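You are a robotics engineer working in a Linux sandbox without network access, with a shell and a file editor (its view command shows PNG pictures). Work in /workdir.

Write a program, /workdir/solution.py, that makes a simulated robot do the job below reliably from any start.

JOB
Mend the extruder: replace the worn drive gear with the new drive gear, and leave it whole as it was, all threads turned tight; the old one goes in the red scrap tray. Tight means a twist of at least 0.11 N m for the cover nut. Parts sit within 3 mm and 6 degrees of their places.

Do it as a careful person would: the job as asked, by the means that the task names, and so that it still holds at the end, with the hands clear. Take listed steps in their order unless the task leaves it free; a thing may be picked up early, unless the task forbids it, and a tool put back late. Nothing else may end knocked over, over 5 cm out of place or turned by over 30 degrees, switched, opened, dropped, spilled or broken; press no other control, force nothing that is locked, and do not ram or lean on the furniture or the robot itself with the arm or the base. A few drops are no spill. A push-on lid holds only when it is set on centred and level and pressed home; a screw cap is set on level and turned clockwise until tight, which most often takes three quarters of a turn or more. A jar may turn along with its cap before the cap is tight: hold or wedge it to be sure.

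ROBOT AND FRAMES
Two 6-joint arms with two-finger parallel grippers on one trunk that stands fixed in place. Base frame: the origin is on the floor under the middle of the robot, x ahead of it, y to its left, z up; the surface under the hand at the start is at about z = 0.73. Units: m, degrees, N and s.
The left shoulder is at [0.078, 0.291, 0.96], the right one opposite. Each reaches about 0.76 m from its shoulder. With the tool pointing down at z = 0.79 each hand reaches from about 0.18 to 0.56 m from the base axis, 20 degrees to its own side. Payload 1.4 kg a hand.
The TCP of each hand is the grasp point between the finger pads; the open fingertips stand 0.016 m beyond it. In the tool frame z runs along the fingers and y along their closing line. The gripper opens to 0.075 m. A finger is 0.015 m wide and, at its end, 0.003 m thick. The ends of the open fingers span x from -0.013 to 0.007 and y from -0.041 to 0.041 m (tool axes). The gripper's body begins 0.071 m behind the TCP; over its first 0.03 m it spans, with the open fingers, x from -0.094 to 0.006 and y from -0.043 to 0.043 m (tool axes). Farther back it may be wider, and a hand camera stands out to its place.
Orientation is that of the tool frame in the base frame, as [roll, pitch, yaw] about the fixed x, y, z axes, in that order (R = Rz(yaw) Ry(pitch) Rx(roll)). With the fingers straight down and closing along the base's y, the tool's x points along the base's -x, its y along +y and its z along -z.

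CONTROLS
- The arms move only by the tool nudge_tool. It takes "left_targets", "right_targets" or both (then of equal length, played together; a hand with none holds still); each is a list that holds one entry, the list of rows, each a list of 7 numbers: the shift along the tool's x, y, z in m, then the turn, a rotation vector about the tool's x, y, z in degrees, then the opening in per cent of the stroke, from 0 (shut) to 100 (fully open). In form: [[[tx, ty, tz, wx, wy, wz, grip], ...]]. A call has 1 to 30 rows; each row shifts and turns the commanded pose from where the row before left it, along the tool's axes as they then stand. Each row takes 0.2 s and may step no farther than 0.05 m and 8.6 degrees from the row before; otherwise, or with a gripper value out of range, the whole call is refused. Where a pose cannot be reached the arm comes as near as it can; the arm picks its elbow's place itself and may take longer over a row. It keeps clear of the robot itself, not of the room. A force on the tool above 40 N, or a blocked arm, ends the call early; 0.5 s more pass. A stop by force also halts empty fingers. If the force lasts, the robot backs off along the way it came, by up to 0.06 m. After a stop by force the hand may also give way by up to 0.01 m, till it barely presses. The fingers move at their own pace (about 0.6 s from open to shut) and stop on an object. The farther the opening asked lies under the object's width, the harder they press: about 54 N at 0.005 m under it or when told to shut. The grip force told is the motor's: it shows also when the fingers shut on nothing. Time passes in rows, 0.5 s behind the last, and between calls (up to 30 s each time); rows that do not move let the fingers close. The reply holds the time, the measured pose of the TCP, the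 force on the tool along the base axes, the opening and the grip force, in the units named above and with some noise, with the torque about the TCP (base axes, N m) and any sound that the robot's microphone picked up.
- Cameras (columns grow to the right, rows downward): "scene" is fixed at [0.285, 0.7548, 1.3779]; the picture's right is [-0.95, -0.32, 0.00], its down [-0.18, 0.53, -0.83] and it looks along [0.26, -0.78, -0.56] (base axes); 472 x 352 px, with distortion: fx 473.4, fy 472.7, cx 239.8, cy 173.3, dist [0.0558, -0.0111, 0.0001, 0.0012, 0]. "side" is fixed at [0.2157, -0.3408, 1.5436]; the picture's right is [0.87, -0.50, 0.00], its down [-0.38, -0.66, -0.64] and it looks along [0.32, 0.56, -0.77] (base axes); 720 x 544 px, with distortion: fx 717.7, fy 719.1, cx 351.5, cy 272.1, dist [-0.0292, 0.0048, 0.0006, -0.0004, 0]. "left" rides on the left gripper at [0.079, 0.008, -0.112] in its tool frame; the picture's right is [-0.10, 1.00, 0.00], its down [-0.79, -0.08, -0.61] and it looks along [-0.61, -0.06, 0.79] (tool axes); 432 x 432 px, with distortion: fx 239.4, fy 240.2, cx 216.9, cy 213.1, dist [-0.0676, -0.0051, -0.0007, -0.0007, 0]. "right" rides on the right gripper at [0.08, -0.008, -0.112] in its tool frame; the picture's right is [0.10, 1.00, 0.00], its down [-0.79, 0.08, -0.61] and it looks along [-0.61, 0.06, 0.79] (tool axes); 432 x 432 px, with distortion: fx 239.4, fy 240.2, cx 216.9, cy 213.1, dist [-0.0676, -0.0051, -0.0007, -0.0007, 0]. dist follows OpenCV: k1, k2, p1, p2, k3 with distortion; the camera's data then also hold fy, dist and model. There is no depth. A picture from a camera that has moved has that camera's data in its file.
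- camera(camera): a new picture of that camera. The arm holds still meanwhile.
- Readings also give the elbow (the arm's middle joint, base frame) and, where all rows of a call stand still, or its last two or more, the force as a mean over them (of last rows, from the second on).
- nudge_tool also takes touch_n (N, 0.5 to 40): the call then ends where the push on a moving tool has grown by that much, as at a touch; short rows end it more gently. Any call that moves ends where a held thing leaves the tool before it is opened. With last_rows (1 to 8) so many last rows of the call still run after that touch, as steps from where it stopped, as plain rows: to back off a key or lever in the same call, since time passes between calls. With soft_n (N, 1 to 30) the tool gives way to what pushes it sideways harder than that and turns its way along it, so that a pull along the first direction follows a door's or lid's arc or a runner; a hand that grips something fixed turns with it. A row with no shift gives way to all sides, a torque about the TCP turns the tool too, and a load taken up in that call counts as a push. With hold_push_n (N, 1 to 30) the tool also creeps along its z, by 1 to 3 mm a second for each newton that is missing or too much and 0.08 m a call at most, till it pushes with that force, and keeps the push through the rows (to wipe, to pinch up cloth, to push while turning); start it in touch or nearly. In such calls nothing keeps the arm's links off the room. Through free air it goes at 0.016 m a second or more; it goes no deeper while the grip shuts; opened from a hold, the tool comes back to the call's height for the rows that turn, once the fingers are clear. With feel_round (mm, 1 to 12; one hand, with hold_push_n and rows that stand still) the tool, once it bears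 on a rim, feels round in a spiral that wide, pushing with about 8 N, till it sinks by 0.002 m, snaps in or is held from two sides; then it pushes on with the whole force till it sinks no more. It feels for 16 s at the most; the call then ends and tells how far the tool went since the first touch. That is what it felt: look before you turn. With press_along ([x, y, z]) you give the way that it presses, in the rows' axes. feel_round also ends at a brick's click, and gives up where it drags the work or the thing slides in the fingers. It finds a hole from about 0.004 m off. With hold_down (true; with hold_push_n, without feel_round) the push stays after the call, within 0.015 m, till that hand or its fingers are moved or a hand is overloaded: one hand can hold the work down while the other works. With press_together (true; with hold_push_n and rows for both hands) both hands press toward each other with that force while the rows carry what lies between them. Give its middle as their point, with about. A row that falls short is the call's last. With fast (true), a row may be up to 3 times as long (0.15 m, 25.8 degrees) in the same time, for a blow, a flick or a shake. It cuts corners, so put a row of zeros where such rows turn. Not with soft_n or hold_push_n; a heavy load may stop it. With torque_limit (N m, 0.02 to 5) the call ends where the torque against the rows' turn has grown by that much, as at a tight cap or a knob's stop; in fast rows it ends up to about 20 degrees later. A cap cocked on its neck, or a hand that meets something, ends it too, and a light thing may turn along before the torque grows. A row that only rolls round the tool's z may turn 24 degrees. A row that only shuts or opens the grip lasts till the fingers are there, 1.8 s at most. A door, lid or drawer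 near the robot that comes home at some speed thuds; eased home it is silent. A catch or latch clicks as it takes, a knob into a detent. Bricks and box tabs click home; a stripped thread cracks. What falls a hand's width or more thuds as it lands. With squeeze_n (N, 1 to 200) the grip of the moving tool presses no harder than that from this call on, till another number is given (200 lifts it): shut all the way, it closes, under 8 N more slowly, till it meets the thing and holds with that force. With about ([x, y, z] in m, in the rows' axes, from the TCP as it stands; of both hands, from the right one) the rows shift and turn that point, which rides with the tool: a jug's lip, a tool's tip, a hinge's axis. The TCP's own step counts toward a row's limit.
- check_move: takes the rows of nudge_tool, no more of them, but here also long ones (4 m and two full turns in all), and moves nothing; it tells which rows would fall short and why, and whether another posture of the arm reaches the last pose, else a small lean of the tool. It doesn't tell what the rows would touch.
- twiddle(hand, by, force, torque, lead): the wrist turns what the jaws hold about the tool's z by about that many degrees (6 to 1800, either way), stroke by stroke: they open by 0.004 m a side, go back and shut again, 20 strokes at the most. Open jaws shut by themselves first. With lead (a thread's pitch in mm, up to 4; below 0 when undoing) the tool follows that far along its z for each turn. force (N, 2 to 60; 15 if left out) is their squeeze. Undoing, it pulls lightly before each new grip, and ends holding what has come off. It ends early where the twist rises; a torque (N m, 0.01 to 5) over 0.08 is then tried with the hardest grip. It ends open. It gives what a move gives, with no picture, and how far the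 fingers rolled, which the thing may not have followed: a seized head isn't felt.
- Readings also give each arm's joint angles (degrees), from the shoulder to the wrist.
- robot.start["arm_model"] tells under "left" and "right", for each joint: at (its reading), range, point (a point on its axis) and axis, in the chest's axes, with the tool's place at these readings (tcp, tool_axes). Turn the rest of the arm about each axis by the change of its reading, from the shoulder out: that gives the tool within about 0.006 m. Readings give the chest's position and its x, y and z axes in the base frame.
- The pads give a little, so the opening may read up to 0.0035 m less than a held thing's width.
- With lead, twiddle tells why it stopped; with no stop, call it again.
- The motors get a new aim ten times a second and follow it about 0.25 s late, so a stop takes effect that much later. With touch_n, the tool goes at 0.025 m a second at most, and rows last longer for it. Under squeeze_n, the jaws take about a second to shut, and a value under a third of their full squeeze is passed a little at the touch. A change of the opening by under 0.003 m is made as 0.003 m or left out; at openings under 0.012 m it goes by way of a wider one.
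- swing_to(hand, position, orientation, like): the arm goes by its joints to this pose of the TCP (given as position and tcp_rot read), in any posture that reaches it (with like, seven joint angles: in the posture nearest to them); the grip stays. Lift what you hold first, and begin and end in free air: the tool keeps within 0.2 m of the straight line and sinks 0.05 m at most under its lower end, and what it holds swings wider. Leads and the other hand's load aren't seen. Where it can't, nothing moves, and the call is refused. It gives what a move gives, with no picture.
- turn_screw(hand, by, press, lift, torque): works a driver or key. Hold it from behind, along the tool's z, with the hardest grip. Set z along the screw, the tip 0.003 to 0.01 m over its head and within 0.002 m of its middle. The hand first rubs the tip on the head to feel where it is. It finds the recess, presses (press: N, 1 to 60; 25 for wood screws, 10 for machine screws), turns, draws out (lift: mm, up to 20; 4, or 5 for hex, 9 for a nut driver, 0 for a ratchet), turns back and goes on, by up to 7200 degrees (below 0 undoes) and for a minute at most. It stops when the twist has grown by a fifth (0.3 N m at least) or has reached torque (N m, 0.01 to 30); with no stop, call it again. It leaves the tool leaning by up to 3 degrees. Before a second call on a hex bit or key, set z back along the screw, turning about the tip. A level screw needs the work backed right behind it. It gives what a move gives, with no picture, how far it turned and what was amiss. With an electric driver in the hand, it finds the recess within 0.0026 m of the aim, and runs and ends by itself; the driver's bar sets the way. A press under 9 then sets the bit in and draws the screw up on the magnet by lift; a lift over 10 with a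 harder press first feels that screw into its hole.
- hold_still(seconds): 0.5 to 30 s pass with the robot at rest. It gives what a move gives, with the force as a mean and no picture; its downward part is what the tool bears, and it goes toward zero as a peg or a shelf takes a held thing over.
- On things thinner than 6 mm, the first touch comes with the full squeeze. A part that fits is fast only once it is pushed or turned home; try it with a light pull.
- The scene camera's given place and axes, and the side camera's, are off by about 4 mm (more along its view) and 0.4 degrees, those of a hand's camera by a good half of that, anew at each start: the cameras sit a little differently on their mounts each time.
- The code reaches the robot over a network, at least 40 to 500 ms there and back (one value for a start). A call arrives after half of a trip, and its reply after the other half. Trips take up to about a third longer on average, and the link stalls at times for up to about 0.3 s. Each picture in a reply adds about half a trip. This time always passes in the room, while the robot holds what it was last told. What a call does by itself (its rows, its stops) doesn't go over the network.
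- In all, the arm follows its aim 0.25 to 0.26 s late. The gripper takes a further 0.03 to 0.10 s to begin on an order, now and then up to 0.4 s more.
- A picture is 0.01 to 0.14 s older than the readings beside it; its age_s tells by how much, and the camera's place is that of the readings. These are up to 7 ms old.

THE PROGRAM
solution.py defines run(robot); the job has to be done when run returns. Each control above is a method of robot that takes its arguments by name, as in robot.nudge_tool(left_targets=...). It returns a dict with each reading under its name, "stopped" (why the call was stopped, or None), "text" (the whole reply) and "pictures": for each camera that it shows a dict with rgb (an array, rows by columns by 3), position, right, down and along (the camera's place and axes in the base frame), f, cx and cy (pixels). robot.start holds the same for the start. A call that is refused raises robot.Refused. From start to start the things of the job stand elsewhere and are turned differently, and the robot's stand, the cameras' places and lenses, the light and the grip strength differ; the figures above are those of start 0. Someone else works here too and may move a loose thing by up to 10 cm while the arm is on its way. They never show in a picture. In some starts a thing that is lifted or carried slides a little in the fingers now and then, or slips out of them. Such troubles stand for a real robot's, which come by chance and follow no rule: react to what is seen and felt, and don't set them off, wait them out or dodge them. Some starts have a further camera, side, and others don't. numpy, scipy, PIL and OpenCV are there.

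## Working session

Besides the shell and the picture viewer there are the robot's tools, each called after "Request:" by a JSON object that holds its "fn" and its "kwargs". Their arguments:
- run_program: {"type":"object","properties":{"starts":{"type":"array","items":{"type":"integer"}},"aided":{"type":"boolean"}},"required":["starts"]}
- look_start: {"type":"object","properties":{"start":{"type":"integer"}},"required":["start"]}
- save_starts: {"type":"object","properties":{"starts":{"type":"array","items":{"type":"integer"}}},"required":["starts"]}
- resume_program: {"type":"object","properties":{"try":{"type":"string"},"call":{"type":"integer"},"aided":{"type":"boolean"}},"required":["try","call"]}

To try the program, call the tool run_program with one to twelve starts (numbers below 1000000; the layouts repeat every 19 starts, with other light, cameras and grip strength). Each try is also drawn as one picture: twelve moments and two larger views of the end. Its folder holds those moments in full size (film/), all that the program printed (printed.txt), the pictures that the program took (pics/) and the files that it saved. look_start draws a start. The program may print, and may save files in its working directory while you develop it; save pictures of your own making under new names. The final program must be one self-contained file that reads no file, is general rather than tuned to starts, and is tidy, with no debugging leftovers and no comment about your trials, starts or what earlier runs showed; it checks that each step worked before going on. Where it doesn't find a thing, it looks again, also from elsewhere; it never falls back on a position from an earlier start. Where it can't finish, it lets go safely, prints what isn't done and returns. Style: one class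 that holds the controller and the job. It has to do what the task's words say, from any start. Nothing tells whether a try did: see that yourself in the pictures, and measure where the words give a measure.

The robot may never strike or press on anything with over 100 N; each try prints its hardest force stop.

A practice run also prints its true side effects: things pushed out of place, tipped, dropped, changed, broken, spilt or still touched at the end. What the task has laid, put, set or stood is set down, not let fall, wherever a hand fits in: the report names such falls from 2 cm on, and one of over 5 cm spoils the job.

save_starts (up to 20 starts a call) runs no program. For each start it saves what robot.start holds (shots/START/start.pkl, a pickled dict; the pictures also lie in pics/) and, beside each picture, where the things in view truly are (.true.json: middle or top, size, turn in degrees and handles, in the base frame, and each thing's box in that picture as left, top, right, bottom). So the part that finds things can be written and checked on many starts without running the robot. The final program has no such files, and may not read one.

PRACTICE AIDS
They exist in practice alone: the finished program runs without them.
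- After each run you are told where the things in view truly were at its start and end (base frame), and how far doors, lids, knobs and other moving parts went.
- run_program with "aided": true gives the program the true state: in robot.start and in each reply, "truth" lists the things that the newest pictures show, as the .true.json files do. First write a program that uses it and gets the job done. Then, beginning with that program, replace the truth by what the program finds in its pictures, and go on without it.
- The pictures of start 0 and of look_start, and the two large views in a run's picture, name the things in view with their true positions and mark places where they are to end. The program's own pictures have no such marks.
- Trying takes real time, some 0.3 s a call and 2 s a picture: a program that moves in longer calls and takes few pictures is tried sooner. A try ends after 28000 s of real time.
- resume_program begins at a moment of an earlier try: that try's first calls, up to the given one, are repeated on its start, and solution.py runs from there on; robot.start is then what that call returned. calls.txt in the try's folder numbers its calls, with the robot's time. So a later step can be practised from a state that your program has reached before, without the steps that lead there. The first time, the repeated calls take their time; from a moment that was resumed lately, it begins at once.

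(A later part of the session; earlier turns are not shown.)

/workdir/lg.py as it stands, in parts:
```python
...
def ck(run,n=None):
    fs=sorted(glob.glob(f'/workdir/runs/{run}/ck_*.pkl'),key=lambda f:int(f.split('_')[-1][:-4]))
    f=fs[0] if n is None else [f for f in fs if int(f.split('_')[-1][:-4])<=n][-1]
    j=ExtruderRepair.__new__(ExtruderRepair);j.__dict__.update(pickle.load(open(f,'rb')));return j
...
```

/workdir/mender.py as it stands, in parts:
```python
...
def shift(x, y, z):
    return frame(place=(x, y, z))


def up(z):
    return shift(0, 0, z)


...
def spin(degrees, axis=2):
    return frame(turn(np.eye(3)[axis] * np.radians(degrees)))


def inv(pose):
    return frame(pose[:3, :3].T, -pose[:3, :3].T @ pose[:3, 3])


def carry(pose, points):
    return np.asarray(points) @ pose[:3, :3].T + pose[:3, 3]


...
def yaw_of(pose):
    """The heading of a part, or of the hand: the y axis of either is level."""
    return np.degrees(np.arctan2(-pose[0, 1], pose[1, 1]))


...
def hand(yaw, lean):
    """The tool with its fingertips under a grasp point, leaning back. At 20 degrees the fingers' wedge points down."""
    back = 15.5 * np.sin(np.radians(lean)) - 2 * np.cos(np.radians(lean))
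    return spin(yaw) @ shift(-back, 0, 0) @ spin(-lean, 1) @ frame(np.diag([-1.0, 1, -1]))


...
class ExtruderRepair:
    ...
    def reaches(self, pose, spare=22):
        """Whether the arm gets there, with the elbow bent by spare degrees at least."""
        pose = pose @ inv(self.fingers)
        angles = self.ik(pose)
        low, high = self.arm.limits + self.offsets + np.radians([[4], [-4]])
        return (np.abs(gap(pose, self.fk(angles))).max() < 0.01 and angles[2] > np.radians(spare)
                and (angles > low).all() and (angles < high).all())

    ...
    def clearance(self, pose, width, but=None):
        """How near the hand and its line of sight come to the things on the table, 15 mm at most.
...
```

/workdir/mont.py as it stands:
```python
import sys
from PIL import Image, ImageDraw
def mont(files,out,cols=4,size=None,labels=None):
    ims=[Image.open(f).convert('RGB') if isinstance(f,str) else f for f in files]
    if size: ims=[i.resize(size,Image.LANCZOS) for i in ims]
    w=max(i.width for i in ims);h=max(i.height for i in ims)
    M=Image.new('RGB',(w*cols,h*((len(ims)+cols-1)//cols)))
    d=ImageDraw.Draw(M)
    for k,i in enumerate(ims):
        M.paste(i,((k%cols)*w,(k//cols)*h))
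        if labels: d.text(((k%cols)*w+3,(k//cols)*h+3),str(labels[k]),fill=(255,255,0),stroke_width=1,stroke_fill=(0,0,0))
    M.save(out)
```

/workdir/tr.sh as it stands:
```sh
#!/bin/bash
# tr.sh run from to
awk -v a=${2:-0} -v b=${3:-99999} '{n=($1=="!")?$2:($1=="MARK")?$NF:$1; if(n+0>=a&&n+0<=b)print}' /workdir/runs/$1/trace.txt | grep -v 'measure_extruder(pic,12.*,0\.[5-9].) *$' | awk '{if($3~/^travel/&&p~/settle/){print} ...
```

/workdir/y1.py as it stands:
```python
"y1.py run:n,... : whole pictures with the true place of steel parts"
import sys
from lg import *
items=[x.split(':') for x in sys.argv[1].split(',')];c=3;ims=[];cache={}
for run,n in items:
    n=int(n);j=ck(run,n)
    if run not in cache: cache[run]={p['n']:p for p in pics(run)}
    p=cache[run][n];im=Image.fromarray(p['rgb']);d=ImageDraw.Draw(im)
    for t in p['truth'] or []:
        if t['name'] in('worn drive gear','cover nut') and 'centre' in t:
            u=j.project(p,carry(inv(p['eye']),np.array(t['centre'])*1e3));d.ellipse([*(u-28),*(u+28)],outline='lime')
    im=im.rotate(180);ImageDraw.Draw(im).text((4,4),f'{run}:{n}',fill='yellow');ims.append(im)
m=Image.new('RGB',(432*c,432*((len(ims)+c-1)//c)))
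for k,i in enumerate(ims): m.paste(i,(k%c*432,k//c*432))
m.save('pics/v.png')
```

Request:
{"fn": "run_program", "kwargs": {"starts": [79,80,81,82,83,84,85,86,87,88,89,90], "aided": true}}

```text
start 79: the program ran to its end; ended at 893 s after 322 calls; force stops 0; side effects: none; picture: runs/047_start79/film.png
truly, at the start (base frame, m): new drive gear middle [0.462, 0.046, 0.747], turned 175.0 degrees; extruder cover middle [0.525, 0.08, 0.804], turned -90.0 degrees; cover nut middle [0.525, 0.115, 0.815], turned -90.0 degrees; cover nut middle [0.525, 0.045, 0.815], turned -90.0 degrees; feed wheel middle [0.525, 0.08, 0.819], turned -90.0 degrees; red scrap tray top [0.559, -0.099, 0.743], turned 21.0 degrees; extruder body middle [0.525, 0.08, 0.78], turned -90.0 degrees; printer repair board middle [0.535, 0.08, 0.741], turned -90.0 degrees; scrap tray middle [0.559, -0.099, 0.75], turned 21.0 degrees
truly, at the end (base frame, m): new drive gear middle [0.525, 0.08, 0.791], turned 69.0 degrees; extruder cover middle [0.525, 0.081, 0.804], turned -90.0 degrees; cover nut middle [0.525, 0.115, 0.815], turned -168.0 degrees; cover nut middle [0.524, 0.045, 0.815], turned -118.0 degrees; feed wheel middle [0.525, 0.08, 0.819], turned -70.0 degrees; red scrap tray top [0.559, -0.099, 0.743], turned 21.0 degrees; extruder body middle [0.525, 0.08, 0.78], turned -91.0 degrees; printer repair board middle [0.535, 0.08, 0.741], turned -90.0 degrees; scrap tray middle [0.559, -0.099, 0.75], turned 21.0 degrees; extruder leaflet middle [0.783, 0.101, 0.863], turned -92.0 degrees; yellow bench cloth middle [0.606, -0.383, 0.749], its own corners [[0.542, -0.316, 0.739], [0.591, -0.387, 0.73], [0.579, -0.429, 0.742], [0.66, -0.312, 0.731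]], 25% lying open
The drops are planned at [np.int64(4), np.int64(6), np.int64(7)]
The drop of cover at call 107 row 10 of 17
Trying again: the cover is not where it should be.
The drop of new gear at call 140 row 4 of 19
Trying again: the new gear is not where it should be.
The drop of cover at call 164 row 5 of 16
Trying again: the cover is not where it should be.
Trying again: the feed wheel is not where it should be.
The extruder is mended.
cpu 44.301163952 clock 892.5

start 80: the program ran to its end; ended at 881 s after 347 calls; force stops 0; side effects: none; picture: runs/047_start80/film.png
truly, at the start (base frame, m): new drive gear middle [0.396, 0.028, 0.737], turned -93.0 degrees; extruder cover middle [0.525, 0.08, 0.804], turned -90.0 degrees; cover nut middle [0.525, 0.115, 0.815], turned -90.0 degrees; cover nut middle [0.525, 0.045, 0.815], turned -90.0 degrees; feed wheel middle [0.525, 0.08, 0.819], turned -90.0 degrees; red scrap tray top [0.595, -0.041, 0.743], turned -101.0 degrees; extruder body middle [0.525, 0.08, 0.78], turned -90.0 degrees; printer repair board middle [0.535, 0.08, 0.741], turned -90.0 degrees; scrap tray middle [0.595, -0.041, 0.75], turned -101.0 degrees
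truly, at the end (base frame, m): new drive gear middle [0.525, 0.08, 0.791], turned 155.0 degrees; extruder cover middle [0.526, 0.08, 0.804], turned -91.0 degrees; cover nut middle [0.526, 0.115, 0.815], turned 153.0 degrees; cover nut middle [0.524, 0.045, 0.815], turned -177.0 degrees; feed wheel middle [0.525, 0.08, 0.819], turned -93.0 degrees; worn drive gear middle [0.605, -0.022, 0.751], turned -21.0 degrees; red scrap tray top [0.595, -0.041, 0.743], turned -101.0 degrees; extruder body middle [0.525, 0.08, 0.78], turned -91.0 degrees; printer repair board middle [0.535, 0.08, 0.741], turned -90.0 degrees; scrap tray middle [0.595, -0.041, 0.75], turned -101.0 degrees; extruder leaflet middle [0.78, 0.08, 0.863], turned -90.0 degrees; yellow bench cloth middle [0.606, -0.383, 0.749], its own corners [[0.542, -0.316, 0.739], [0.591, -0.387, 0.73], [0.579, -0.429, 0.742], [0.66, -0.312, 0.731]], 25% lying open
The drops are planned at [np.int64(2), np.int64(7), np.int64(10)]
The drop of cover nut 1 at call 60 row 10 of 18
Trying again: the cover nut 1 is not where it should be.
The drop of cover at call 172 row 10 of 16
Trying again: the cover is not where it should be.
The drop of feed wheel at call 316 row 7 of 19
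Trying again: the feed wheel is not where it should be.
The extruder is mended.
cpu 55.40032287 clock 881.1

start 81: the program ran to its end; ended at 973 s after 364 calls; force stops 0; side effects: none; picture: runs/047_start81/film.png
truly, at the start (base frame, m): new drive gear middle [0.425, 0.019, 0.747], turned -55.0 degrees; extruder cover middle [0.525, 0.18, 0.804], turned -90.0 degrees; cover nut middle [0.525, 0.215, 0.815], turned -90.0 degrees; cover nut middle [0.525, 0.145, 0.815], turned -90.0 degrees; feed wheel middle [0.525, 0.18, 0.819], turned -90.0 degrees; red scrap tray top [0.575, -0.02, 0.743], turned -90.0 degrees; extruder body middle [0.525, 0.18, 0.78], turned -90.0 degrees; printer repair board middle [0.535, 0.18, 0.741], turned -90.0 degrees; scrap tray middle [0.575, -0.02, 0.75], turned -90.0 degrees
truly, at the end (base frame, m): new drive gear middle [0.525, 0.18, 0.791], turned -105.0 degrees; extruder cover middle [0.526, 0.18, 0.804], turned -91.0 degrees; cover nut middle [0.525, 0.215, 0.815], turned -123.0 degrees; cover nut middle [0.525, 0.145, 0.815], turned -151.0 degrees; feed wheel middle [0.525, 0.18, 0.819], turned -47.0 degrees; worn drive gear middle [0.578, -0.005, 0.751], turned -2.0 degrees; red scrap tray top [0.575, -0.02, 0.743], turned -90.0 degrees; extruder body middle [0.525, 0.18, 0.78], turned -91.0 degrees; printer repair board middle [0.535, 0.18, 0.741], turned -90.0 degrees; scrap tray middle [0.575, -0.02, 0.75], turned -90.0 degrees; extruder leaflet middle [0.811, 0.222, 0.863], turned -92.0 degrees; yellow bench cloth middle [0.606, -0.283, 0.749], its own corners [[0.542, -0.216, 0.739], [0.591, -0.287, 0.73], [0.579, -0.329, 0.742], [0.66, -0.212, 0.731]], 25% lying open
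The drops are planned at [np.int64(1), np.int64(5), np.int64(8)]
The drop of feed wheel at call 27 row 4 of 18
Trying again: the feed wheel is not where it should be.
The drop of worn gear at call 118 row 9 of 16
Trying again: the worn gear is not where it should be.
The drop of cover nut 1 at call 196 row 6 of 16
Trying again: the cover nut 1 is not where it should be.
Trying again: the feed wheel lies the other way round.
The extruder is mended.
cpu 51.941563884 clock 972.6

start 82: the program ran to its end; ended at 964 s after 366 calls; force stops 0; side effects: none; picture: runs/047_start82/film.png
truly, at the start (base frame, m): new drive gear middle [0.395, 0.014, 0.737], turned 88.0 degrees; extruder cover middle [0.525, 0.08, 0.804], turned -90.0 degrees; cover nut middle [0.525, 0.115, 0.815], turned -90.0 degrees; cover nut middle [0.525, 0.045, 0.815], turned -90.0 degrees; feed wheel middle [0.525, 0.08, 0.819], turned -90.0 degrees; red scrap tray top [0.575, -0.12, 0.743], turned -90.0 degrees; extruder body middle [0.525, 0.08, 0.78], turned -90.0 degrees; printer repair board middle [0.535, 0.08, 0.741], turned -90.0 degrees; scrap tray middle [0.575, -0.12, 0.75], turned -90.0 degrees; pink screen cloth middle [0.605, 0.513, 0.751], its own corners [[0.566, 0.601, 0.732], [0.589, 0.51, 0.731], [0.641, 0.447, 0.731], [0.622, 0.545, 0.78]], 20% lying open
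truly, at the end (base frame, m): new drive gear middle [0.525, 0.081, 0.791], turned 1.0 degrees; extruder cover middle [0.525, 0.08, 0.804], turned -91.0 degrees; cover nut middle [0.526, 0.115, 0.815], turned -166.0 degrees; cover nut middle [0.524, 0.045, 0.815], turned -94.0 degrees; feed wheel middle [0.525, 0.08, 0.819], turned -92.0 degrees; worn drive gear middle [0.585, -0.103, 0.751], turned -36.0 degrees; red scrap tray top [0.575, -0.12, 0.743], turned -90.0 degrees; extruder body middle [0.525, 0.08, 0.78], turned -91.0 degrees; printer repair board middle [0.535, 0.08, 0.741], turned -90.0 degrees; scrap tray middle [0.575, -0.12, 0.75], turned -90.0 degrees; extruder leaflet middle [0.842, 0.042, 0.863], turned -83.0 degrees; yellow bench cloth middle [0.606, -0.383, 0.749], its own corners [[0.542, -0.316, 0.739], [0.591, -0.387, 0.73], [0.579, -0.429, 0.742], [0.66, -0.312, 0.731]], 25% lying open
The drops are planned at [np.int64(2), np.int64(3), np.int64(7)]
The drop of cover nut 1 at call 57 row 12 of 18
Trying again: the cover nut 1 is not where it should be.
The drop of cover nut 2 at call 91 row 7 of 13
Trying again: the cover nut 2 is not where it should be.
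The drop of cover at call 191 row 4 of 16
Trying again: the cover is not where it should be.
The extruder is mended.
cpu 92.757296651 clock 963.8

start 83: the program ran to its end; ended at 611 s after 213 calls; force stops 0; side effects: none; picture: runs/047_start83/film.png
truly, at the start (base frame, m): new drive gear middle [0.455, 0.189, 0.747], turned -66.0 degrees; extruder cover middle [0.525, 0.13, 0.804], turned -90.0 degrees; cover nut middle [0.525, 0.165, 0.815], turned -90.0 degrees; cover nut middle [0.525, 0.095, 0.815], turned -90.0 degrees; feed wheel middle [0.525, 0.13, 0.819], turned -90.0 degrees; red scrap tray top [0.572, 0.005, 0.743], turned -117.0 degrees; extruder body middle [0.525, 0.13, 0.78], turned -90.0 degrees; printer repair board middle [0.535, 0.13, 0.741], turned -90.0 degrees; scrap tray middle [0.572, 0.005, 0.75], turned -117.0 degrees
truly, at the end (base frame, m): new drive gear middle [0.524, 0.13, 0.791], turned -141.0 degrees; extruder cover middle [0.524, 0.13, 0.804], turned -90.0 degrees; cover nut middle [0.288, 0.24, 0.737], turned -87.0 degrees; cover nut middle [0.367, 0.263, 0.737], turned -79.0 degrees; feed wheel middle [0.471, 0.039, 0.745], turned 7.0 degrees; worn drive gear middle [0.581, 0.018, 0.751], turned -33.0 degrees; red scrap tray top [0.572, 0.005, 0.743], turned -117.0 degrees; extruder body middle [0.525, 0.13, 0.78], turned -90.0 degrees; printer repair board middle [0.535, 0.13, 0.741], turned -90.0 degrees; yellow bench cloth middle [0.606, -0.333, 0.749], its own corners [[0.542, -0.266, 0.739], [0.591, -0.337, 0.73], [0.579, -0.379, 0.742], [0.66, -0.262, 0.731]], 25% lying open; scrap tray middle [0.572, 0.005, 0.75], turned -117.0 degrees
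The drops are planned at [np.int64(6), np.int64(7), np.int64(8)]
The drop of new gear at call 142 row 7 of 16
Trying again: the new gear is not where it should be.
The drop of cover at call 176 row 4 of 16
Trying again: the cover is not where it should be.
Trying again: the cover nut 1 is not where it should be.
Trying again: the cover nut 1 is not where it should be.
Stopped: the arm does not get through. Not done: put on the cover nut 1, put on the cover nut 2, put on the feed wheel
cpu 84.361844325 clock 610.7

start 84: the program ran to its end; ended at 470 s after 164 calls; force stops 0; side effects: none; picture: runs/047_start84/film.png
truly, at the start (base frame, m): new drive gear middle [0.46, 0.022, 0.747], turned -28.0 degrees; extruder cover middle [0.525, 0.08, 0.804], turned -90.0 degrees; cover nut middle [0.525, 0.115, 0.815], turned -90.0 degrees; cover nut middle [0.525, 0.045, 0.815], turned -90.0 degrees; feed wheel middle [0.525, 0.08, 0.819], turned -90.0 degrees; red scrap tray top [0.573, -0.078, 0.743], turned -132.0 degrees; extruder body middle [0.525, 0.08, 0.78], turned -90.0 degrees; printer repair board middle [0.535, 0.08, 0.741], turned -90.0 degrees; scrap tray middle [0.573, -0.078, 0.75], turned -132.0 degrees
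truly, at the end (base frame, m): new drive gear middle [0.525, 0.08, 0.791], turned -82.0 degrees; extruder cover middle [0.55, 0.146, 0.743], turned -11.0 degrees; cover nut middle [0.371, 0.137, 0.737], turned -106.0 degrees; cover nut middle [0.366, 0.213, 0.737], turned -87.0 degrees; feed wheel middle [0.472, -0.042, 0.745], turned -75.0 degrees; worn drive gear middle [0.566, -0.092, 0.751], turned -37.0 degrees; red scrap tray top [0.573, -0.078, 0.743], turned -132.0 degrees; extruder body middle [0.525, 0.08, 0.78], turned -89.0 degrees; printer repair board middle [0.535, 0.08, 0.741], turned -90.0 degrees; scrap tray middle [0.573, -0.078, 0.75], turned -132.0 degrees; extruder leaflet middle [0.812, 0.053, 0.863], turned -91.0 degrees; yellow bench cloth middle [0.606, -0.383, 0.749], its own corners [[0.542, -0.316, 0.739], [0.591, -0.387, 0.73], [0.579, -0.429, 0.742], [0.66, -0.312, 0.731]], 25% lying open; pink screen cloth middle [0.605, 0.513, 0.751], its own corners [[0.566, 0.601, 0.732], [0.589, 0.51, 0.731], [0.641, 0.447, 0.731], [0.622, 0.545, 0.78]], 20% lying open
The drops are planned at [np.int64(1), np.int64(8), np.int64(9)]
The drop of feed wheel at call 25 row 9 of 15
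Trying again: the feed wheel is not where it should be.
Trying again: the cover is not where it should be.
Stopped: the cover is out of reach. Not done: put on the cover, put on the cover nut 1, put on the cover nut 2, put on the feed wheel
cpu 35.816436632 clock 469.8

start 85: the program ran to its end; ended at 1148 s after 413 calls; force stops 0; side effects: none; picture: runs/047_start85/film.png
truly, at the start (base frame, m): new drive gear middle [0.442, 0.116, 0.747], turned -62.0 degrees; extruder cover middle [0.525, 0.08, 0.804], turned -90.0 degrees; cover nut middle [0.525, 0.115, 0.815], turned -90.0 degrees; cover nut middle [0.525, 0.045, 0.815], turned -90.0 degrees; feed wheel middle [0.525, 0.08, 0.819], turned -90.0 degrees; red scrap tray top [0.566, -0.066, 0.743], turned -105.0 degrees; extruder body middle [0.525, 0.08, 0.78], turned -90.0 degrees; scrap tray middle [0.566, -0.066, 0.75], turned -105.0 degrees; printer repair board middle [0.535, 0.08, 0.741], turned -90.0 degrees
truly, at the end (base frame, m): new drive gear middle [0.525, 0.08, 0.791], turned -136.0 degrees; extruder cover middle [0.525, 0.081, 0.804], turned -90.0 degrees; cover nut middle [0.526, 0.115, 0.815], turned 98.0 degrees; cover nut middle [0.524, 0.045, 0.815], turned -120.0 degrees; feed wheel middle [0.525, 0.08, 0.819], turned -92.0 degrees; worn drive gear middle [0.576, -0.047, 0.751], turned 47.0 degrees; red scrap tray top [0.566, -0.066, 0.743], turned -105.0 degrees; extruder body middle [0.525, 0.08, 0.78], turned -91.0 degrees; printer repair board middle [0.535, 0.08, 0.741], turned -90.0 degrees; scrap tray middle [0.566, -0.066, 0.75], turned -105.0 degrees; extruder leaflet middle [0.784, 0.155, 0.863], turned -89.0 degrees; yellow bench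 cloth middle [0.606, -0.383, 0.749], its own corners [[0.542, -0.316, 0.739], [0.591, -0.387, 0.73], [0.579, -0.429, 0.742], [0.66, -0.312, 0.731]], 25% lying open
The drops are planned at [np.int64(3), np.int64(5), np.int64(8)]
Trying again: the cover nut 1 is not where it should be.
The drop of cover nut 2 at call 94 row 14 of 20
Trying again: the cover nut 2 is not where it should be.
Trying again: the cover is not where it should be.
The drop of worn gear at call 122 row 10 of 15
Trying again: the worn gear is not where it should be.
The drop of cover nut 1 at call 211 row 9 of 16
Trying again: the cover nut 1 is not where it should be.
The extruder is mended.
cpu 130.048082317 clock 1148.2

start 86: the program ran to its end; ended at 1420 s after 513 calls; force stops 0; side effects: none; picture: runs/047_start86/film.png
truly, at the start (base frame, m): new drive gear middle [0.442, 0.021, 0.747], turned 6.0 degrees; extruder cover middle [0.525, 0.13, 0.804], turned -90.0 degrees; cover nut middle [0.525, 0.165, 0.815], turned -90.0 degrees; cover nut middle [0.525, 0.095, 0.815], turned -90.0 degrees; feed wheel middle [0.525, 0.13, 0.819], turned -90.0 degrees; red scrap tray top [0.567, -0.039, 0.743], turned -170.0 degrees; extruder body middle [0.525, 0.13, 0.78], turned -90.0 degrees; printer repair board middle [0.535, 0.13, 0.741], turned -90.0 degrees; scrap tray middle [0.567, -0.039, 0.75], turned -170.0 degrees
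truly, at the end (base frame, m): new drive gear middle [0.524, 0.131, 0.791], turned -53.0 degrees; extruder cover middle [0.525, 0.13, 0.804], turned -89.0 degrees; cover nut middle [0.525, 0.165, 0.815], turned -114.0 degrees; cover nut middle [0.525, 0.095, 0.815], turned -136.0 degrees; feed wheel middle [0.525, 0.13, 0.819], turned -17.0 degrees; worn drive gear middle [0.556, -0.039, 0.751], turned -34.0 degrees; red scrap tray top [0.567, -0.039, 0.743], turned -170.0 degrees; extruder body middle [0.525, 0.13, 0.78], turned -90.0 degrees; printer repair board middle [0.535, 0.13, 0.741], turned -90.0 degrees; scrap tray middle [0.567, -0.039, 0.75], turned -170.0 degrees; extruder leaflet middle [0.818, 0.153, 0.863], turned -77.0 degrees; yellow bench cloth middle [0.606, -0.333, 0.749], its own corners [[0.542, -0.266, 0.739], [0.591, -0.337, 0.73], [0.579, -0.379, 0.742], [0.66, -0.262, 0.731]], 25% lying open
The drops are planned at [np.int64(3), np.int64(9), np.int64(10)]
The drop of cover nut 2 at call 90 row 4 of 18
Trying again: the cover nut 2 is not where it should be.
Trying again: the cover nut 2 is not where it should be.
Trying again: the cover nut 2 is not where it should be.
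The drop of cover nut 2 at call 272 row 11 of 24
Trying again: the cover nut 2 is not where it should be.
Trying again: the cover nut 2 is not where it should be.
Trying again: the cover nut 2 is not where it should be.
The drop of feed wheel at call 477 row 11 of 16
Trying again: the feed wheel is not where it should be.
The extruder is mended.
cpu 324.224788788 clock 1420.2

start 87: the program ran to its end; ended at 917 s after 360 calls; force stops 0; side effects: none; picture: runs/047_start87/film.png
truly, at the start (base frame, m): new drive gear middle [0.524, 0.016, 0.747], turned -32.0 degrees; extruder cover middle [0.525, 0.13, 0.804], turned -90.0 degrees; cover nut middle [0.525, 0.165, 0.815], turned -90.0 degrees; cover nut middle [0.525, 0.095, 0.815], turned -90.0 degrees; feed wheel middle [0.525, 0.13, 0.819], turned -90.0 degrees; red scrap tray top [0.575, -0.07, 0.743], turned -90.0 degrees; extruder body middle [0.525, 0.13, 0.78], turned -90.0 degrees; printer repair board middle [0.535, 0.13, 0.741], turned -90.0 degrees; scrap tray middle [0.575, -0.07, 0.75], turned -90.0 degrees
truly, at the end (base frame, m): new drive gear middle [0.525, 0.13, 0.791], turned -98.0 degrees; extruder cover middle [0.525, 0.131, 0.804], turned -91.0 degrees; cover nut middle [0.526, 0.165, 0.815], turned -125.0 degrees; cover nut middle [0.524, 0.095, 0.815], turned -128.0 degrees; feed wheel middle [0.525, 0.13, 0.819], turned -94.0 degrees; worn drive gear middle [0.582, -0.059, 0.751], turned -53.0 degrees; red scrap tray top [0.575, -0.07, 0.743], turned -90.0 degrees; extruder body middle [0.525, 0.13, 0.78], turned -91.0 degrees; printer repair board middle [0.535, 0.13, 0.741], turned -90.0 degrees; scrap tray middle [0.575, -0.07, 0.75],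 turned -90.0 degrees; extruder leaflet middle [0.806, 0.126, 0.863], turned -91.0 degrees; yellow bench cloth middle [0.606, -0.333, 0.749], its own corners [[0.542, -0.266, 0.739], [0.591, -0.337, 0.73], [0.579, -0.379, 0.742], [0.66, -0.262, 0.731]], 25% lying open
The drops are planned at [np.int64(2), np.int64(5), np.int64(6)]
The drop of cover nut 1 at call 56 row 9 of 18
Trying again: the cover nut 1 is not where it should be.
The drop of worn gear at call 118 row 5 of 11
Trying again: the worn gear is not where it should be.
The drop of new gear at call 163 row 4 of 13
Trying again: the new gear is not where it should be.
The extruder is mended.
cpu 62.859662571 clock 917.0

start 88: the program ran to its end; ended at 1046 s after 396 calls; force stops 0; side effects: none; picture: runs/047_start88/film.png
truly, at the start (base frame, m): new drive gear middle [0.401, -0.012, 0.737], turned -90.0 degrees; extruder cover middle [0.525, 0.08, 0.804], turned -90.0 degrees; cover nut middle [0.525, 0.115, 0.815], turned -90.0 degrees; cover nut middle [0.525, 0.045, 0.815], turned -90.0 degrees; feed wheel middle [0.525, 0.08, 0.819], turned -90.0 degrees; red scrap tray top [0.575, -0.12, 0.743], turned -90.0 degrees; extruder body middle [0.525, 0.08, 0.78], turned -90.0 degrees; printer repair board middle [0.535, 0.08, 0.741], turned -90.0 degrees; scrap tray middle [0.575, -0.12, 0.75], turned -90.0 degrees
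truly, at the end (base frame, m): new drive gear middle [0.525, 0.08, 0.791], turned 70.0 degrees; extruder cover middle [0.525, 0.079, 0.804], turned -90.0 degrees; cover nut middle [0.526, 0.115, 0.815], turned -102.0 degrees; cover nut middle [0.525, 0.045, 0.815], turned -121.0 degrees; feed wheel middle [0.525, 0.08, 0.819], turned -93.0 degrees; worn drive gear middle [0.58, -0.107, 0.751], turned 141.0 degrees; red scrap tray top [0.575, -0.12, 0.743], turned -90.0 degrees; extruder body middle [0.525, 0.08, 0.78], turned -91.0 degrees; printer repair board middle [0.535, 0.08, 0.741], turned -90.0 degrees; scrap tray middle [0.575, -0.12, 0.75], turned -90.0 degrees; extruder leaflet middle [0.815, 0.092, 0.863], turned -101.0 degrees; yellow bench cloth middle [0.606, -0.383, 0.749], its own corners [[0.542, -0.316, 0.739], [0.591, -0.387, 0.73], [0.579, -0.429, 0.742], [0.66, -0.312, 0.731]], 25% lying open
The drops are planned at [np.int64(5), np.int64(6), np.int64(9)]
The drop of worn gear at call 125 row 6 of 15
Trying again: the worn gear is not where it should be.
The drop of new gear at call 163 row 19 of 25
Trying again: the new gear is not where it should be.
The drop of cover nut 2 at call 298 row 8 of 19
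Trying again: the cover nut 2 is not where it should be.
The extruder is mended.
cpu 67.352974903 clock 1046.0

start 89: the program ran to its end; ended at 829 s after 314 calls; force stops 0; side effects: none; picture: runs/047_start89/film.png
truly, at the start (base frame, m): new drive gear middle [0.426, 0.114, 0.747], turned 77.0 degrees; extruder cover middle [0.525, 0.08, 0.804], turned -90.0 degrees; cover nut middle [0.525, 0.115, 0.815], turned -90.0 degrees; cover nut middle [0.525, 0.045, 0.815], turned -90.0 degrees; feed wheel middle [0.525, 0.08, 0.819], turned -90.0 degrees; red scrap tray top [0.554, -0.097, 0.743], turned -166.0 degrees; scrap tray middle [0.554, -0.097, 0.75], turned -166.0 degrees; extruder body middle [0.525, 0.08, 0.78], turned -90.0 degrees; printer repair board middle [0.535, 0.08, 0.741], turned -90.0 degrees
truly, at the end (base frame, m): new drive gear middle [0.525, 0.08, 0.791], turned 13.0 degrees; extruder cover middle [0.526, 0.081, 0.804], turned -91.0 degrees; cover nut middle [0.526, 0.115, 0.815], turned -119.0 degrees; cover nut middle [0.524, 0.045, 0.815], turned -130.0 degrees; feed wheel middle [0.525, 0.08, 0.819], turned -86.0 degrees; worn drive gear middle [0.546, -0.104, 0.751], turned -42.0 degrees; red scrap tray top [0.554, -0.097, 0.743], turned -166.0 degrees; extruder body middle [0.525, 0.08, 0.78], turned -91.0 degrees; printer repair board middle [0.535, 0.08, 0.741], turned -90.0 degrees; scrap tray middle [0.554, -0.097, 0.75], turned -166.0 degrees; extruder leaflet middle [0.805, 0.019, 0.863], turned -89.0 degrees; yellow bench cloth middle [0.606, -0.383, 0.749], its own corners [[0.542, -0.316, 0.739], [0.591, -0.387, 0.73], [0.579, -0.429, 0.742], [0.66, -0.312, 0.731]], 25% lying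 open
The drops are planned at [np.int64(1), np.int64(4), np.int64(7)]
The drop of feed wheel at call 27 row 7 of 17
Trying again: the feed wheel is not where it should be.
The drop of cover at call 107 row 12 of 17
Trying again: the cover is not where it should be.
The drop of cover at call 159 row 6 of 16
Trying again: the cover is not where it should be.
The extruder is mended.
cpu 42.632559908 clock 829.1

start 90: the program ran to its end; ended at 954 s after 373 calls; force stops 0; side effects: none; picture: runs/047_start90/film.png
truly, at the start (base frame, m): new drive gear middle [0.52, 0.204, 0.747], turned 34.0 degrees; extruder cover middle [0.525, 0.08, 0.804], turned -90.0 degrees; cover nut middle [0.525, 0.115, 0.815], turned -90.0 degrees; cover nut middle [0.525, 0.045, 0.815], turned -90.0 degrees; feed wheel middle [0.525, 0.08, 0.819], turned -90.0 degrees; red scrap tray top [0.551, -0.104, 0.743], turned -32.0 degrees; extruder body middle [0.525, 0.08, 0.78], turned -90.0 degrees; printer repair board middle [0.535, 0.08, 0.741], turned -90.0 degrees; scrap tray middle [0.551, -0.104, 0.75], turned -32.0 degrees
truly, at the end (base frame, m): new drive gear middle [0.525, 0.081, 0.791], turned -48.0 degrees; extruder cover middle [0.525, 0.081, 0.804], turned -90.0 degrees; cover nut middle [0.525, 0.115, 0.815], turned -118.0 degrees; cover nut middle [0.524, 0.045, 0.815], turned -125.0 degrees; feed wheel middle [0.525, 0.08, 0.819], turned -91.0 degrees; worn drive gear middle [0.55, -0.091, 0.751], turned -129.0 degrees; red scrap tray top [0.551, -0.104, 0.743], turned -32.0 degrees; extruder body middle [0.525, 0.08, 0.78], turned -91.0 degrees; printer repair board middle [0.535, 0.08, 0.741], turned -90.0 degrees; scrap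 tray middle [0.551, -0.104, 0.75], turned -32.0 degrees; extruder leaflet middle [0.785, 0.059, 0.863], turned -94.0 degrees; yellow bench cloth middle [0.606, -0.383, 0.749], its own corners [[0.542, -0.316, 0.739], [0.591, -0.387, 0.73], [0.579, -0.429, 0.742], [0.66, -0.312, 0.731]], 25% lying open
The drops are planned at [np.int64(5), np.int64(8), np.int64(9)]
The drop of worn gear at call 125 row 5 of 10
Trying again: the worn gear is not where it should be.
The drop of cover nut 1 at call 203 row 5 of 16
Trying again: the cover nut 1 is not where it should be.
The drop of cover nut 2 at call 263 row 6 of 15
Trying again: the cover nut 2 is not where it should be.
The extruder is mended.
cpu 47.515625263 clock 953.9
```

```bash
cd /workdir && cp mender_v046.py solution.py; grep -n "MARK" runs/047_start83/trace.txt | tail -2; W=240 ./tr.sh 047_start83 190 220 | sed -f F.sed | cut -c1-230 | grep -v "upside_down\|follow_load" | tail -48
```

```text
333:MARK put_on cover call 170
396:MARK put_on cover nut 1 call 194
 193 533 sight(1) -> (pic,True) <-0.4 3.4 19.6 y-89 t18> w43.1 g43  part<0.0 0.7 1.9 y1 t3> held[ 2.9 0. 17.7] q0.87  TRUE [524. 130. 805.] y-90 t1 
 193 533 slide_home(cover,-90) -> True 
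 193 533 drive_home(cover,-90) -> True 
 193 533 let_go(seat,10)
MARK put_on cover nut 1 call 194
 194 536 put_on(cover nut 1)
 194 536 set_on(cover nut 1)
 194 536 fetch(cover nut 1)
 194 536 pick_up(cover nut 1,[365. 189.7 753.1],None)
 195 543 travel(<-162.6 60.9 -26.1 y-20 t20>,41,True) -> <-162.6 61.3 -26.2 y-20 t20> w41.2 g0 
 196 543 measure_loose(pic,cover nut 1,24,0.10) -> False [365. 189.7 741.8]<-159.3 59.7 -74.1 y-63 t0> q0.12 TRUE [367. 263. 737.] y-79 t0 
 196 543 find(cover nut 1)
 196 543 inspect(cover nut 1,[365. 189.7 737.3])
 197 545 travel(<-162.6 60.9 -22.0 y-20 t20>,41,False) -> <-164.2 61.9 -25.3 y-20 t20> w41.2 g0 
 198 545 measure_loose(pic,cover nut 1,26,3,0.55) -> False [365. 189.7 741.8]<-159.3 59.7 -74.1 y-63 t0> q0.31 TRUE [367. 263. 737.] y-79 t0 
 198 545 inspect(cover nut 1,[365. 189.7 737.3]) -> False 
 199 551 travel(<-164.2 61.9 72.0 y-20 t20>,75,False) -> <-164.0 61.9 68.9 y-20 t20> w75.0 g0 
 200 554 travel(<-157.6 60.7 92.7 y30 t0>,75,False) -> <-157.1 60.3 93.1 y30 t0> w75.0 g0 
 201 554 spot_steel(pic,cover nut 1) -> ([284.1 237.7 737.3],[498.1 116.3 746.3],[570. 22.3 750.3],[352.4 139.8 737.3],[320.1 140. 737.3],[418.6 395.5 746.3]) 
 201 554 inspect(cover nut 1,[284.1 237.7 737.3],0.55)
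 202 588 travel(<-243.5 108.7 -22.0 y-16 t20>,41,False) -> <-242.1 108.2 -20.7 y-15 t20> w41.0 g0 
 203 588 measure_loose(pic,cover nut 1,26,3,0.55) -> True [283.4 241.8 739.3]<-240.9 111.9 -76.6 y-0 t0> q0.71 TRUE [288. 240. 737.] y-87 t0 
 203 588 inspect(cover nut 1,[284.1 237.7 737.3],0.55) -> True 
 203 588 put_on(cover nut 1)
 203 588 set_on(cover nut 1)
 203 588 fetch(cover nut 1)
 203 588 pick_up(cover nut 1,[283.4 241.8 750.6],None)
 204 595 travel(<-244.2 112.7 -28.6 y-15 t20>,41,True) -> <-242.5 111.1 -27.2 y-14 t19> w41.0 g0 
 205 595 measure_loose(pic,cover nut 1,24,3) -> True [283.7 241.6 739.4]<-240.6 111.6 -76.5 y-0 t0> q0.77 TRUE [288. 240. 737.] y-87 t0 
 ! 206 None left hand out of reach, approached as far as the arm can: row 1 (row 1: the arm would meet the robot's body; short by 0.007 m and 0.0 degrees)
 206 596 settle(<-244.0 112.5 -56.5 y-15 t20>) -> False <-241.4 111.5 -28.2 y-14 t19> w41.0 g0 
 206 596 find(cover nut 1)
 206 596 inspect(cover nut 1,[283.7 241.6 737.3])
 207 598 travel(<-243.9 112.5 -22.0 y-15 t20>,41,False) -> <-243.9 112.8 -23.6 y-14 t20> w41.0 g0 
 208 598 measure_loose(pic,cover nut 1,26,3,0.55) -> True [283.4 242.3 739.6]<-240.9 112.4 -76.3 y-0 t0> q0.76 TRUE [288. 240. 737.] y-87 t0 
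 208 598 inspect(cover nut 1,[283.7 241.6 737.3]) -> True 
 208 598 put_on(cover nut 1)
 208 598 set_on(cover nut 1)
 208 598 fetch(cover nut 1)
 208 598 pick_up(cover nut 1,[283.4 242.3 751. ],None)
 ! 209 None left hand out of reach, approached as far as the arm can: row 6 (row 6: the arm would meet the robot's body; short by 0.004 m and 0.0 degrees)
 209 602 settle(<-244.2 113.2 -28.3 y-15 t20>) -> False <-244.1 112.6 -23.9 y-14 t20> w41.0 g0 
 ! 210 None left hand out of reach, approached as far as the arm can: row 6 (row 6: the arm would meet the robot's body; short by 0.005 m and 0.0 degrees)
 210 604 settle(<-244.2 113.2 -28.3 y-15 t20>) -> False <-244.1 112.7 -23.9 y-14 t20> w41.0 g0 
 ! 211 None left hand out of reach, approached as far as the arm can: row 6 (row 6: the arm would meet the robot's body; short by 0.004 m and 0.0 degrees)
 211 606 settle(<-244.2 113.2 -28.3 y-15 t20>) -> False <-244.2 112.7 -24.0 y-14 t20> w41.0 g0 
 211 606 withdraw()
 213 611 travel(<-244.8 112.9 122.7 y-15 t20>,None,False) -> <-246.3 114.3 119.2 y-15 t20> w50.9 g0 
```

```bash
cd /workdir && grep -n "MARK" runs/047_start84/trace.txt | tail -1; W=240 ./tr.sh 047_start84 154 220 | sed -f F.sed | cut -c1-200 | grep -v "upside_down\|follow_load" | tail -24
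```

```text
295:MARK put_on cover call 153
 154 438 travel(<-41.8 120.9 -19.4 y-13 t28>,62,True) -> <-41.9 120.5 -18.5 y-13 t28> w61.6 g0 
 155 438 measure_loose(pic,cover,24,0.10) -> False [504.1 197.2 744.4]<-36.4 119.7 -65.2 y77 t0> q0.00 TRUE [550. 146. 743.] y-11 t0 
 155 438 find(cover)
 155 438 inspect(cover,[504.1 197.2 744.6])
 156 440 travel(<-41.8 121.0 -15.2 y-14 t28>,62,False) -> <-43.0 121.5 -18.1 y-14 t28> w61.6 g0 
 157 440 measure_loose(pic,cover,50,3,0.55) -> False [504.1 197.2 744.4]<-36.4 119.7 -65.2 y77 t0> q0.36 TRUE [550. 146. 743.] y-11 t0 
 157 440 inspect(cover,[504.1 197.2 744.6]) -> False 
 158 448 travel(<-43.0 121.5 72.0 y-14 t28>,75,False) -> <-42.4 121.2 68.9 y-14 t27> w74.9 g0 
 159 451 travel(<-113.3 136.7 94.4 y-64 t0>,75,False) -> <-112.6 138.3 94.6 y-63 t0> w74.9 g0 
 160 451 spot_coloured(pic,cover) -> ([532.8 148.1 744.6]) 
 160 451 inspect(cover,[532.8 148.1 744.6],0.55)
 161 455 travel(<-7.8 75.8 -15.2 y-93 t28>,62,False) -> <-5.5 76.3 -11.0 y-94 t28> w61.6 g0 
 162 455 measure_loose(pic,cover,50,3,0.55) -> True [567.3 143.3 745.6]<26.4 65.2 -64.0 y79 t1> q0.95 TRUE [550. 146. 743.] y-11 t0 
 162 455 inspect(cover,[532.8 148.1 744.6],0.55) -> True 
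 162 455 put_on(cover)
 162 455 set_on(cover)
 162 455 fetch(cover)
 162 455 pick_up_cover(cover)
 162 455 pick_up(cover,[567.4 143.4 759.4],[-10.2 169.8],None)
 162 455 withdraw()
 164 470 travel(<-6.7 76.4 124.4 y-94 t28>,None,False) -> <6.2 73.6 128.1 y-94 t29> w71.6 g0 
```

```bash
cd /workdir && cat > z1.py <<'EOF'
from lg import *
j=ck('047_start84',153);c=j.cover;c.place='loose'
print(j.lean,j.extruder[:3,3],np.degrees(j.offsets))
c.pose=j.extruder@shift(26.4,65.2,-64)@spin(79)
for along in(-34,-40,34,40):
  pt=carry(c.pose,(0,along,0))+(0,0,c.hold);print('along',along,carry(inv(j.extruder),pt))
  for d in(0,-15,-25,-35):
    s=f'  d{d}'
    for lean in(8,14,20,28,34,40,46):
        g=shift(*pt)@hand(yaw_of(c.pose)-90+d,lean);s+=f' | {lean}: {j.clearance(g,44/np.cos(np.radians(d))+8,c):5.1f} {"R" if j.reaches(g,16) else "-"}{"R" if j.reaches(up(60)@g,10) else "-"}'
    print(s)
EOF
export OMP_NUM_THREADS=1 OPENBLAS_NUM_THREADS=1; python3 z1.py; grep -l check_move *.py; grep -h -A3 "check_move" runs/00*/printed.txt | head -20; python3 y1.py 047_start84:160,047_start84:162,047_start83:201
```

```text
28 [541.72  77.91 805.63] [ 0.12 -1.2   0.32 -3.2   0.19 -0.08]
along -34 [ 59.78  58.71 -46.2 ]
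  d0 | 8:  10.0 -- | 14:   7.2 -- | 20:  -0.7 RR | 28: -10.9 RR | 34: -15.9 RR | 40: -16.1 RR | 46: -15.5 RR
  d-15 | 8:  -1.2 -- | 14:  -4.6 -- | 20:  -5.9 RR | 28: -11.0 RR | 34: -12.7 RR | 40: -14.4 RR | 46: -11.7 RR
  d-25 | 8:  -1.6 -- | 14:  -8.6 -- | 20:  -7.2 RR | 28: -17.0 RR | 34: -12.4 RR | 40: -10.7 RR | 46: -12.3 RR
  d-35 | 8: -12.8 -- | 14: -10.3 -- | 20: -10.9 RR | 28: -10.8 RR | 34: -12.7 RR | 40:  -8.6 RR | 46: -10.7 RR
along -40 [ 65.67  57.57 -46.2 ]
  d0 | 8:  15.0 -- | 14:  10.8 -- | 20:   6.7 RR | 28:   0.9 RR | 34:  -6.1 RR | 40: -12.5 RR | 46: -17.3 RR
  d-15 | 8:   8.0 -- | 14:   1.2 -- | 20:  -6.2 RR | 28: -11.0 RR | 34: -10.0 RR | 40: -14.4 RR | 46:  -8.4 RR
  d-25 | 8:  -1.2 -- | 14:  -2.4 -- | 20:  -5.3 R- | 28: -11.0 RR | 34: -13.3 RR | 40: -10.6 RR | 46: -11.1 RR
  d-35 | 8:  -2.2 -- | 14:  -8.1 -- | 20:  -7.2 R- | 28:  -7.1 RR | 34: -11.3 RR | 40: -10.7 RR | 46:  -5.3 RR
along 34 [ -6.98  71.69 -46.2 ]
  d0 | 8: -12.7 RR | 14: -12.4 RR | 20: -11.0 RR | 28: -15.5 RR | 34: -15.8 RR | 40:  -8.2 RR | 46:  -7.4 RR
  d-15 | 8: -12.7 RR | 14: -14.6 RR | 20: -13.5 RR | 28: -10.8 RR | 34: -11.4 RR | 40:  -8.2 RR | 46:  -7.4 RR
  d-25 | 8: -15.5 RR | 14: -12.4 RR | 20: -13.9 RR | 28: -10.8 RR | 34: -11.4 RR | 40:  -6.6 RR | 46:  -1.2 RR
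  d-35 | 8: -15.4 RR | 14: -11.9 RR | 20:  -8.0 RR | 28: -10.8 RR | 34:  -9.0 RR | 40:  -2.8 RR | 46:   2.8 RR
along 40 [-12.87  72.83 -46.2 ]
  d0 | 8: -12.7 RR | 14: -12.4 RR | 20: -13.5 RR | 28: -14.6 RR | 34: -11.4 RR | 40:  -8.2 RR | 46:  -7.4 RR
  d-15 | 8: -15.5 RR | 14: -12.4 RR | 20: -13.9 RR | 28: -10.8 RR | 34: -11.4 RR | 40:  -7.8 RR | 46:  -1.4 RR
  d-25 | 8: -12.9 RR | 14: -11.9 RR | 20:  -8.0 RR | 28: -10.8 RR | 34:  -7.1 RR | 40:  -2.0 RR | 46:   2.7 RR
  d-35 | 8: -13.1 RR | 14:  -8.8 RR | 20:  -4.9 RR | 28:  -3.1 RR | 34:   2.8 RR | 40:   7.9 RR | 46:  10.3 RR
```

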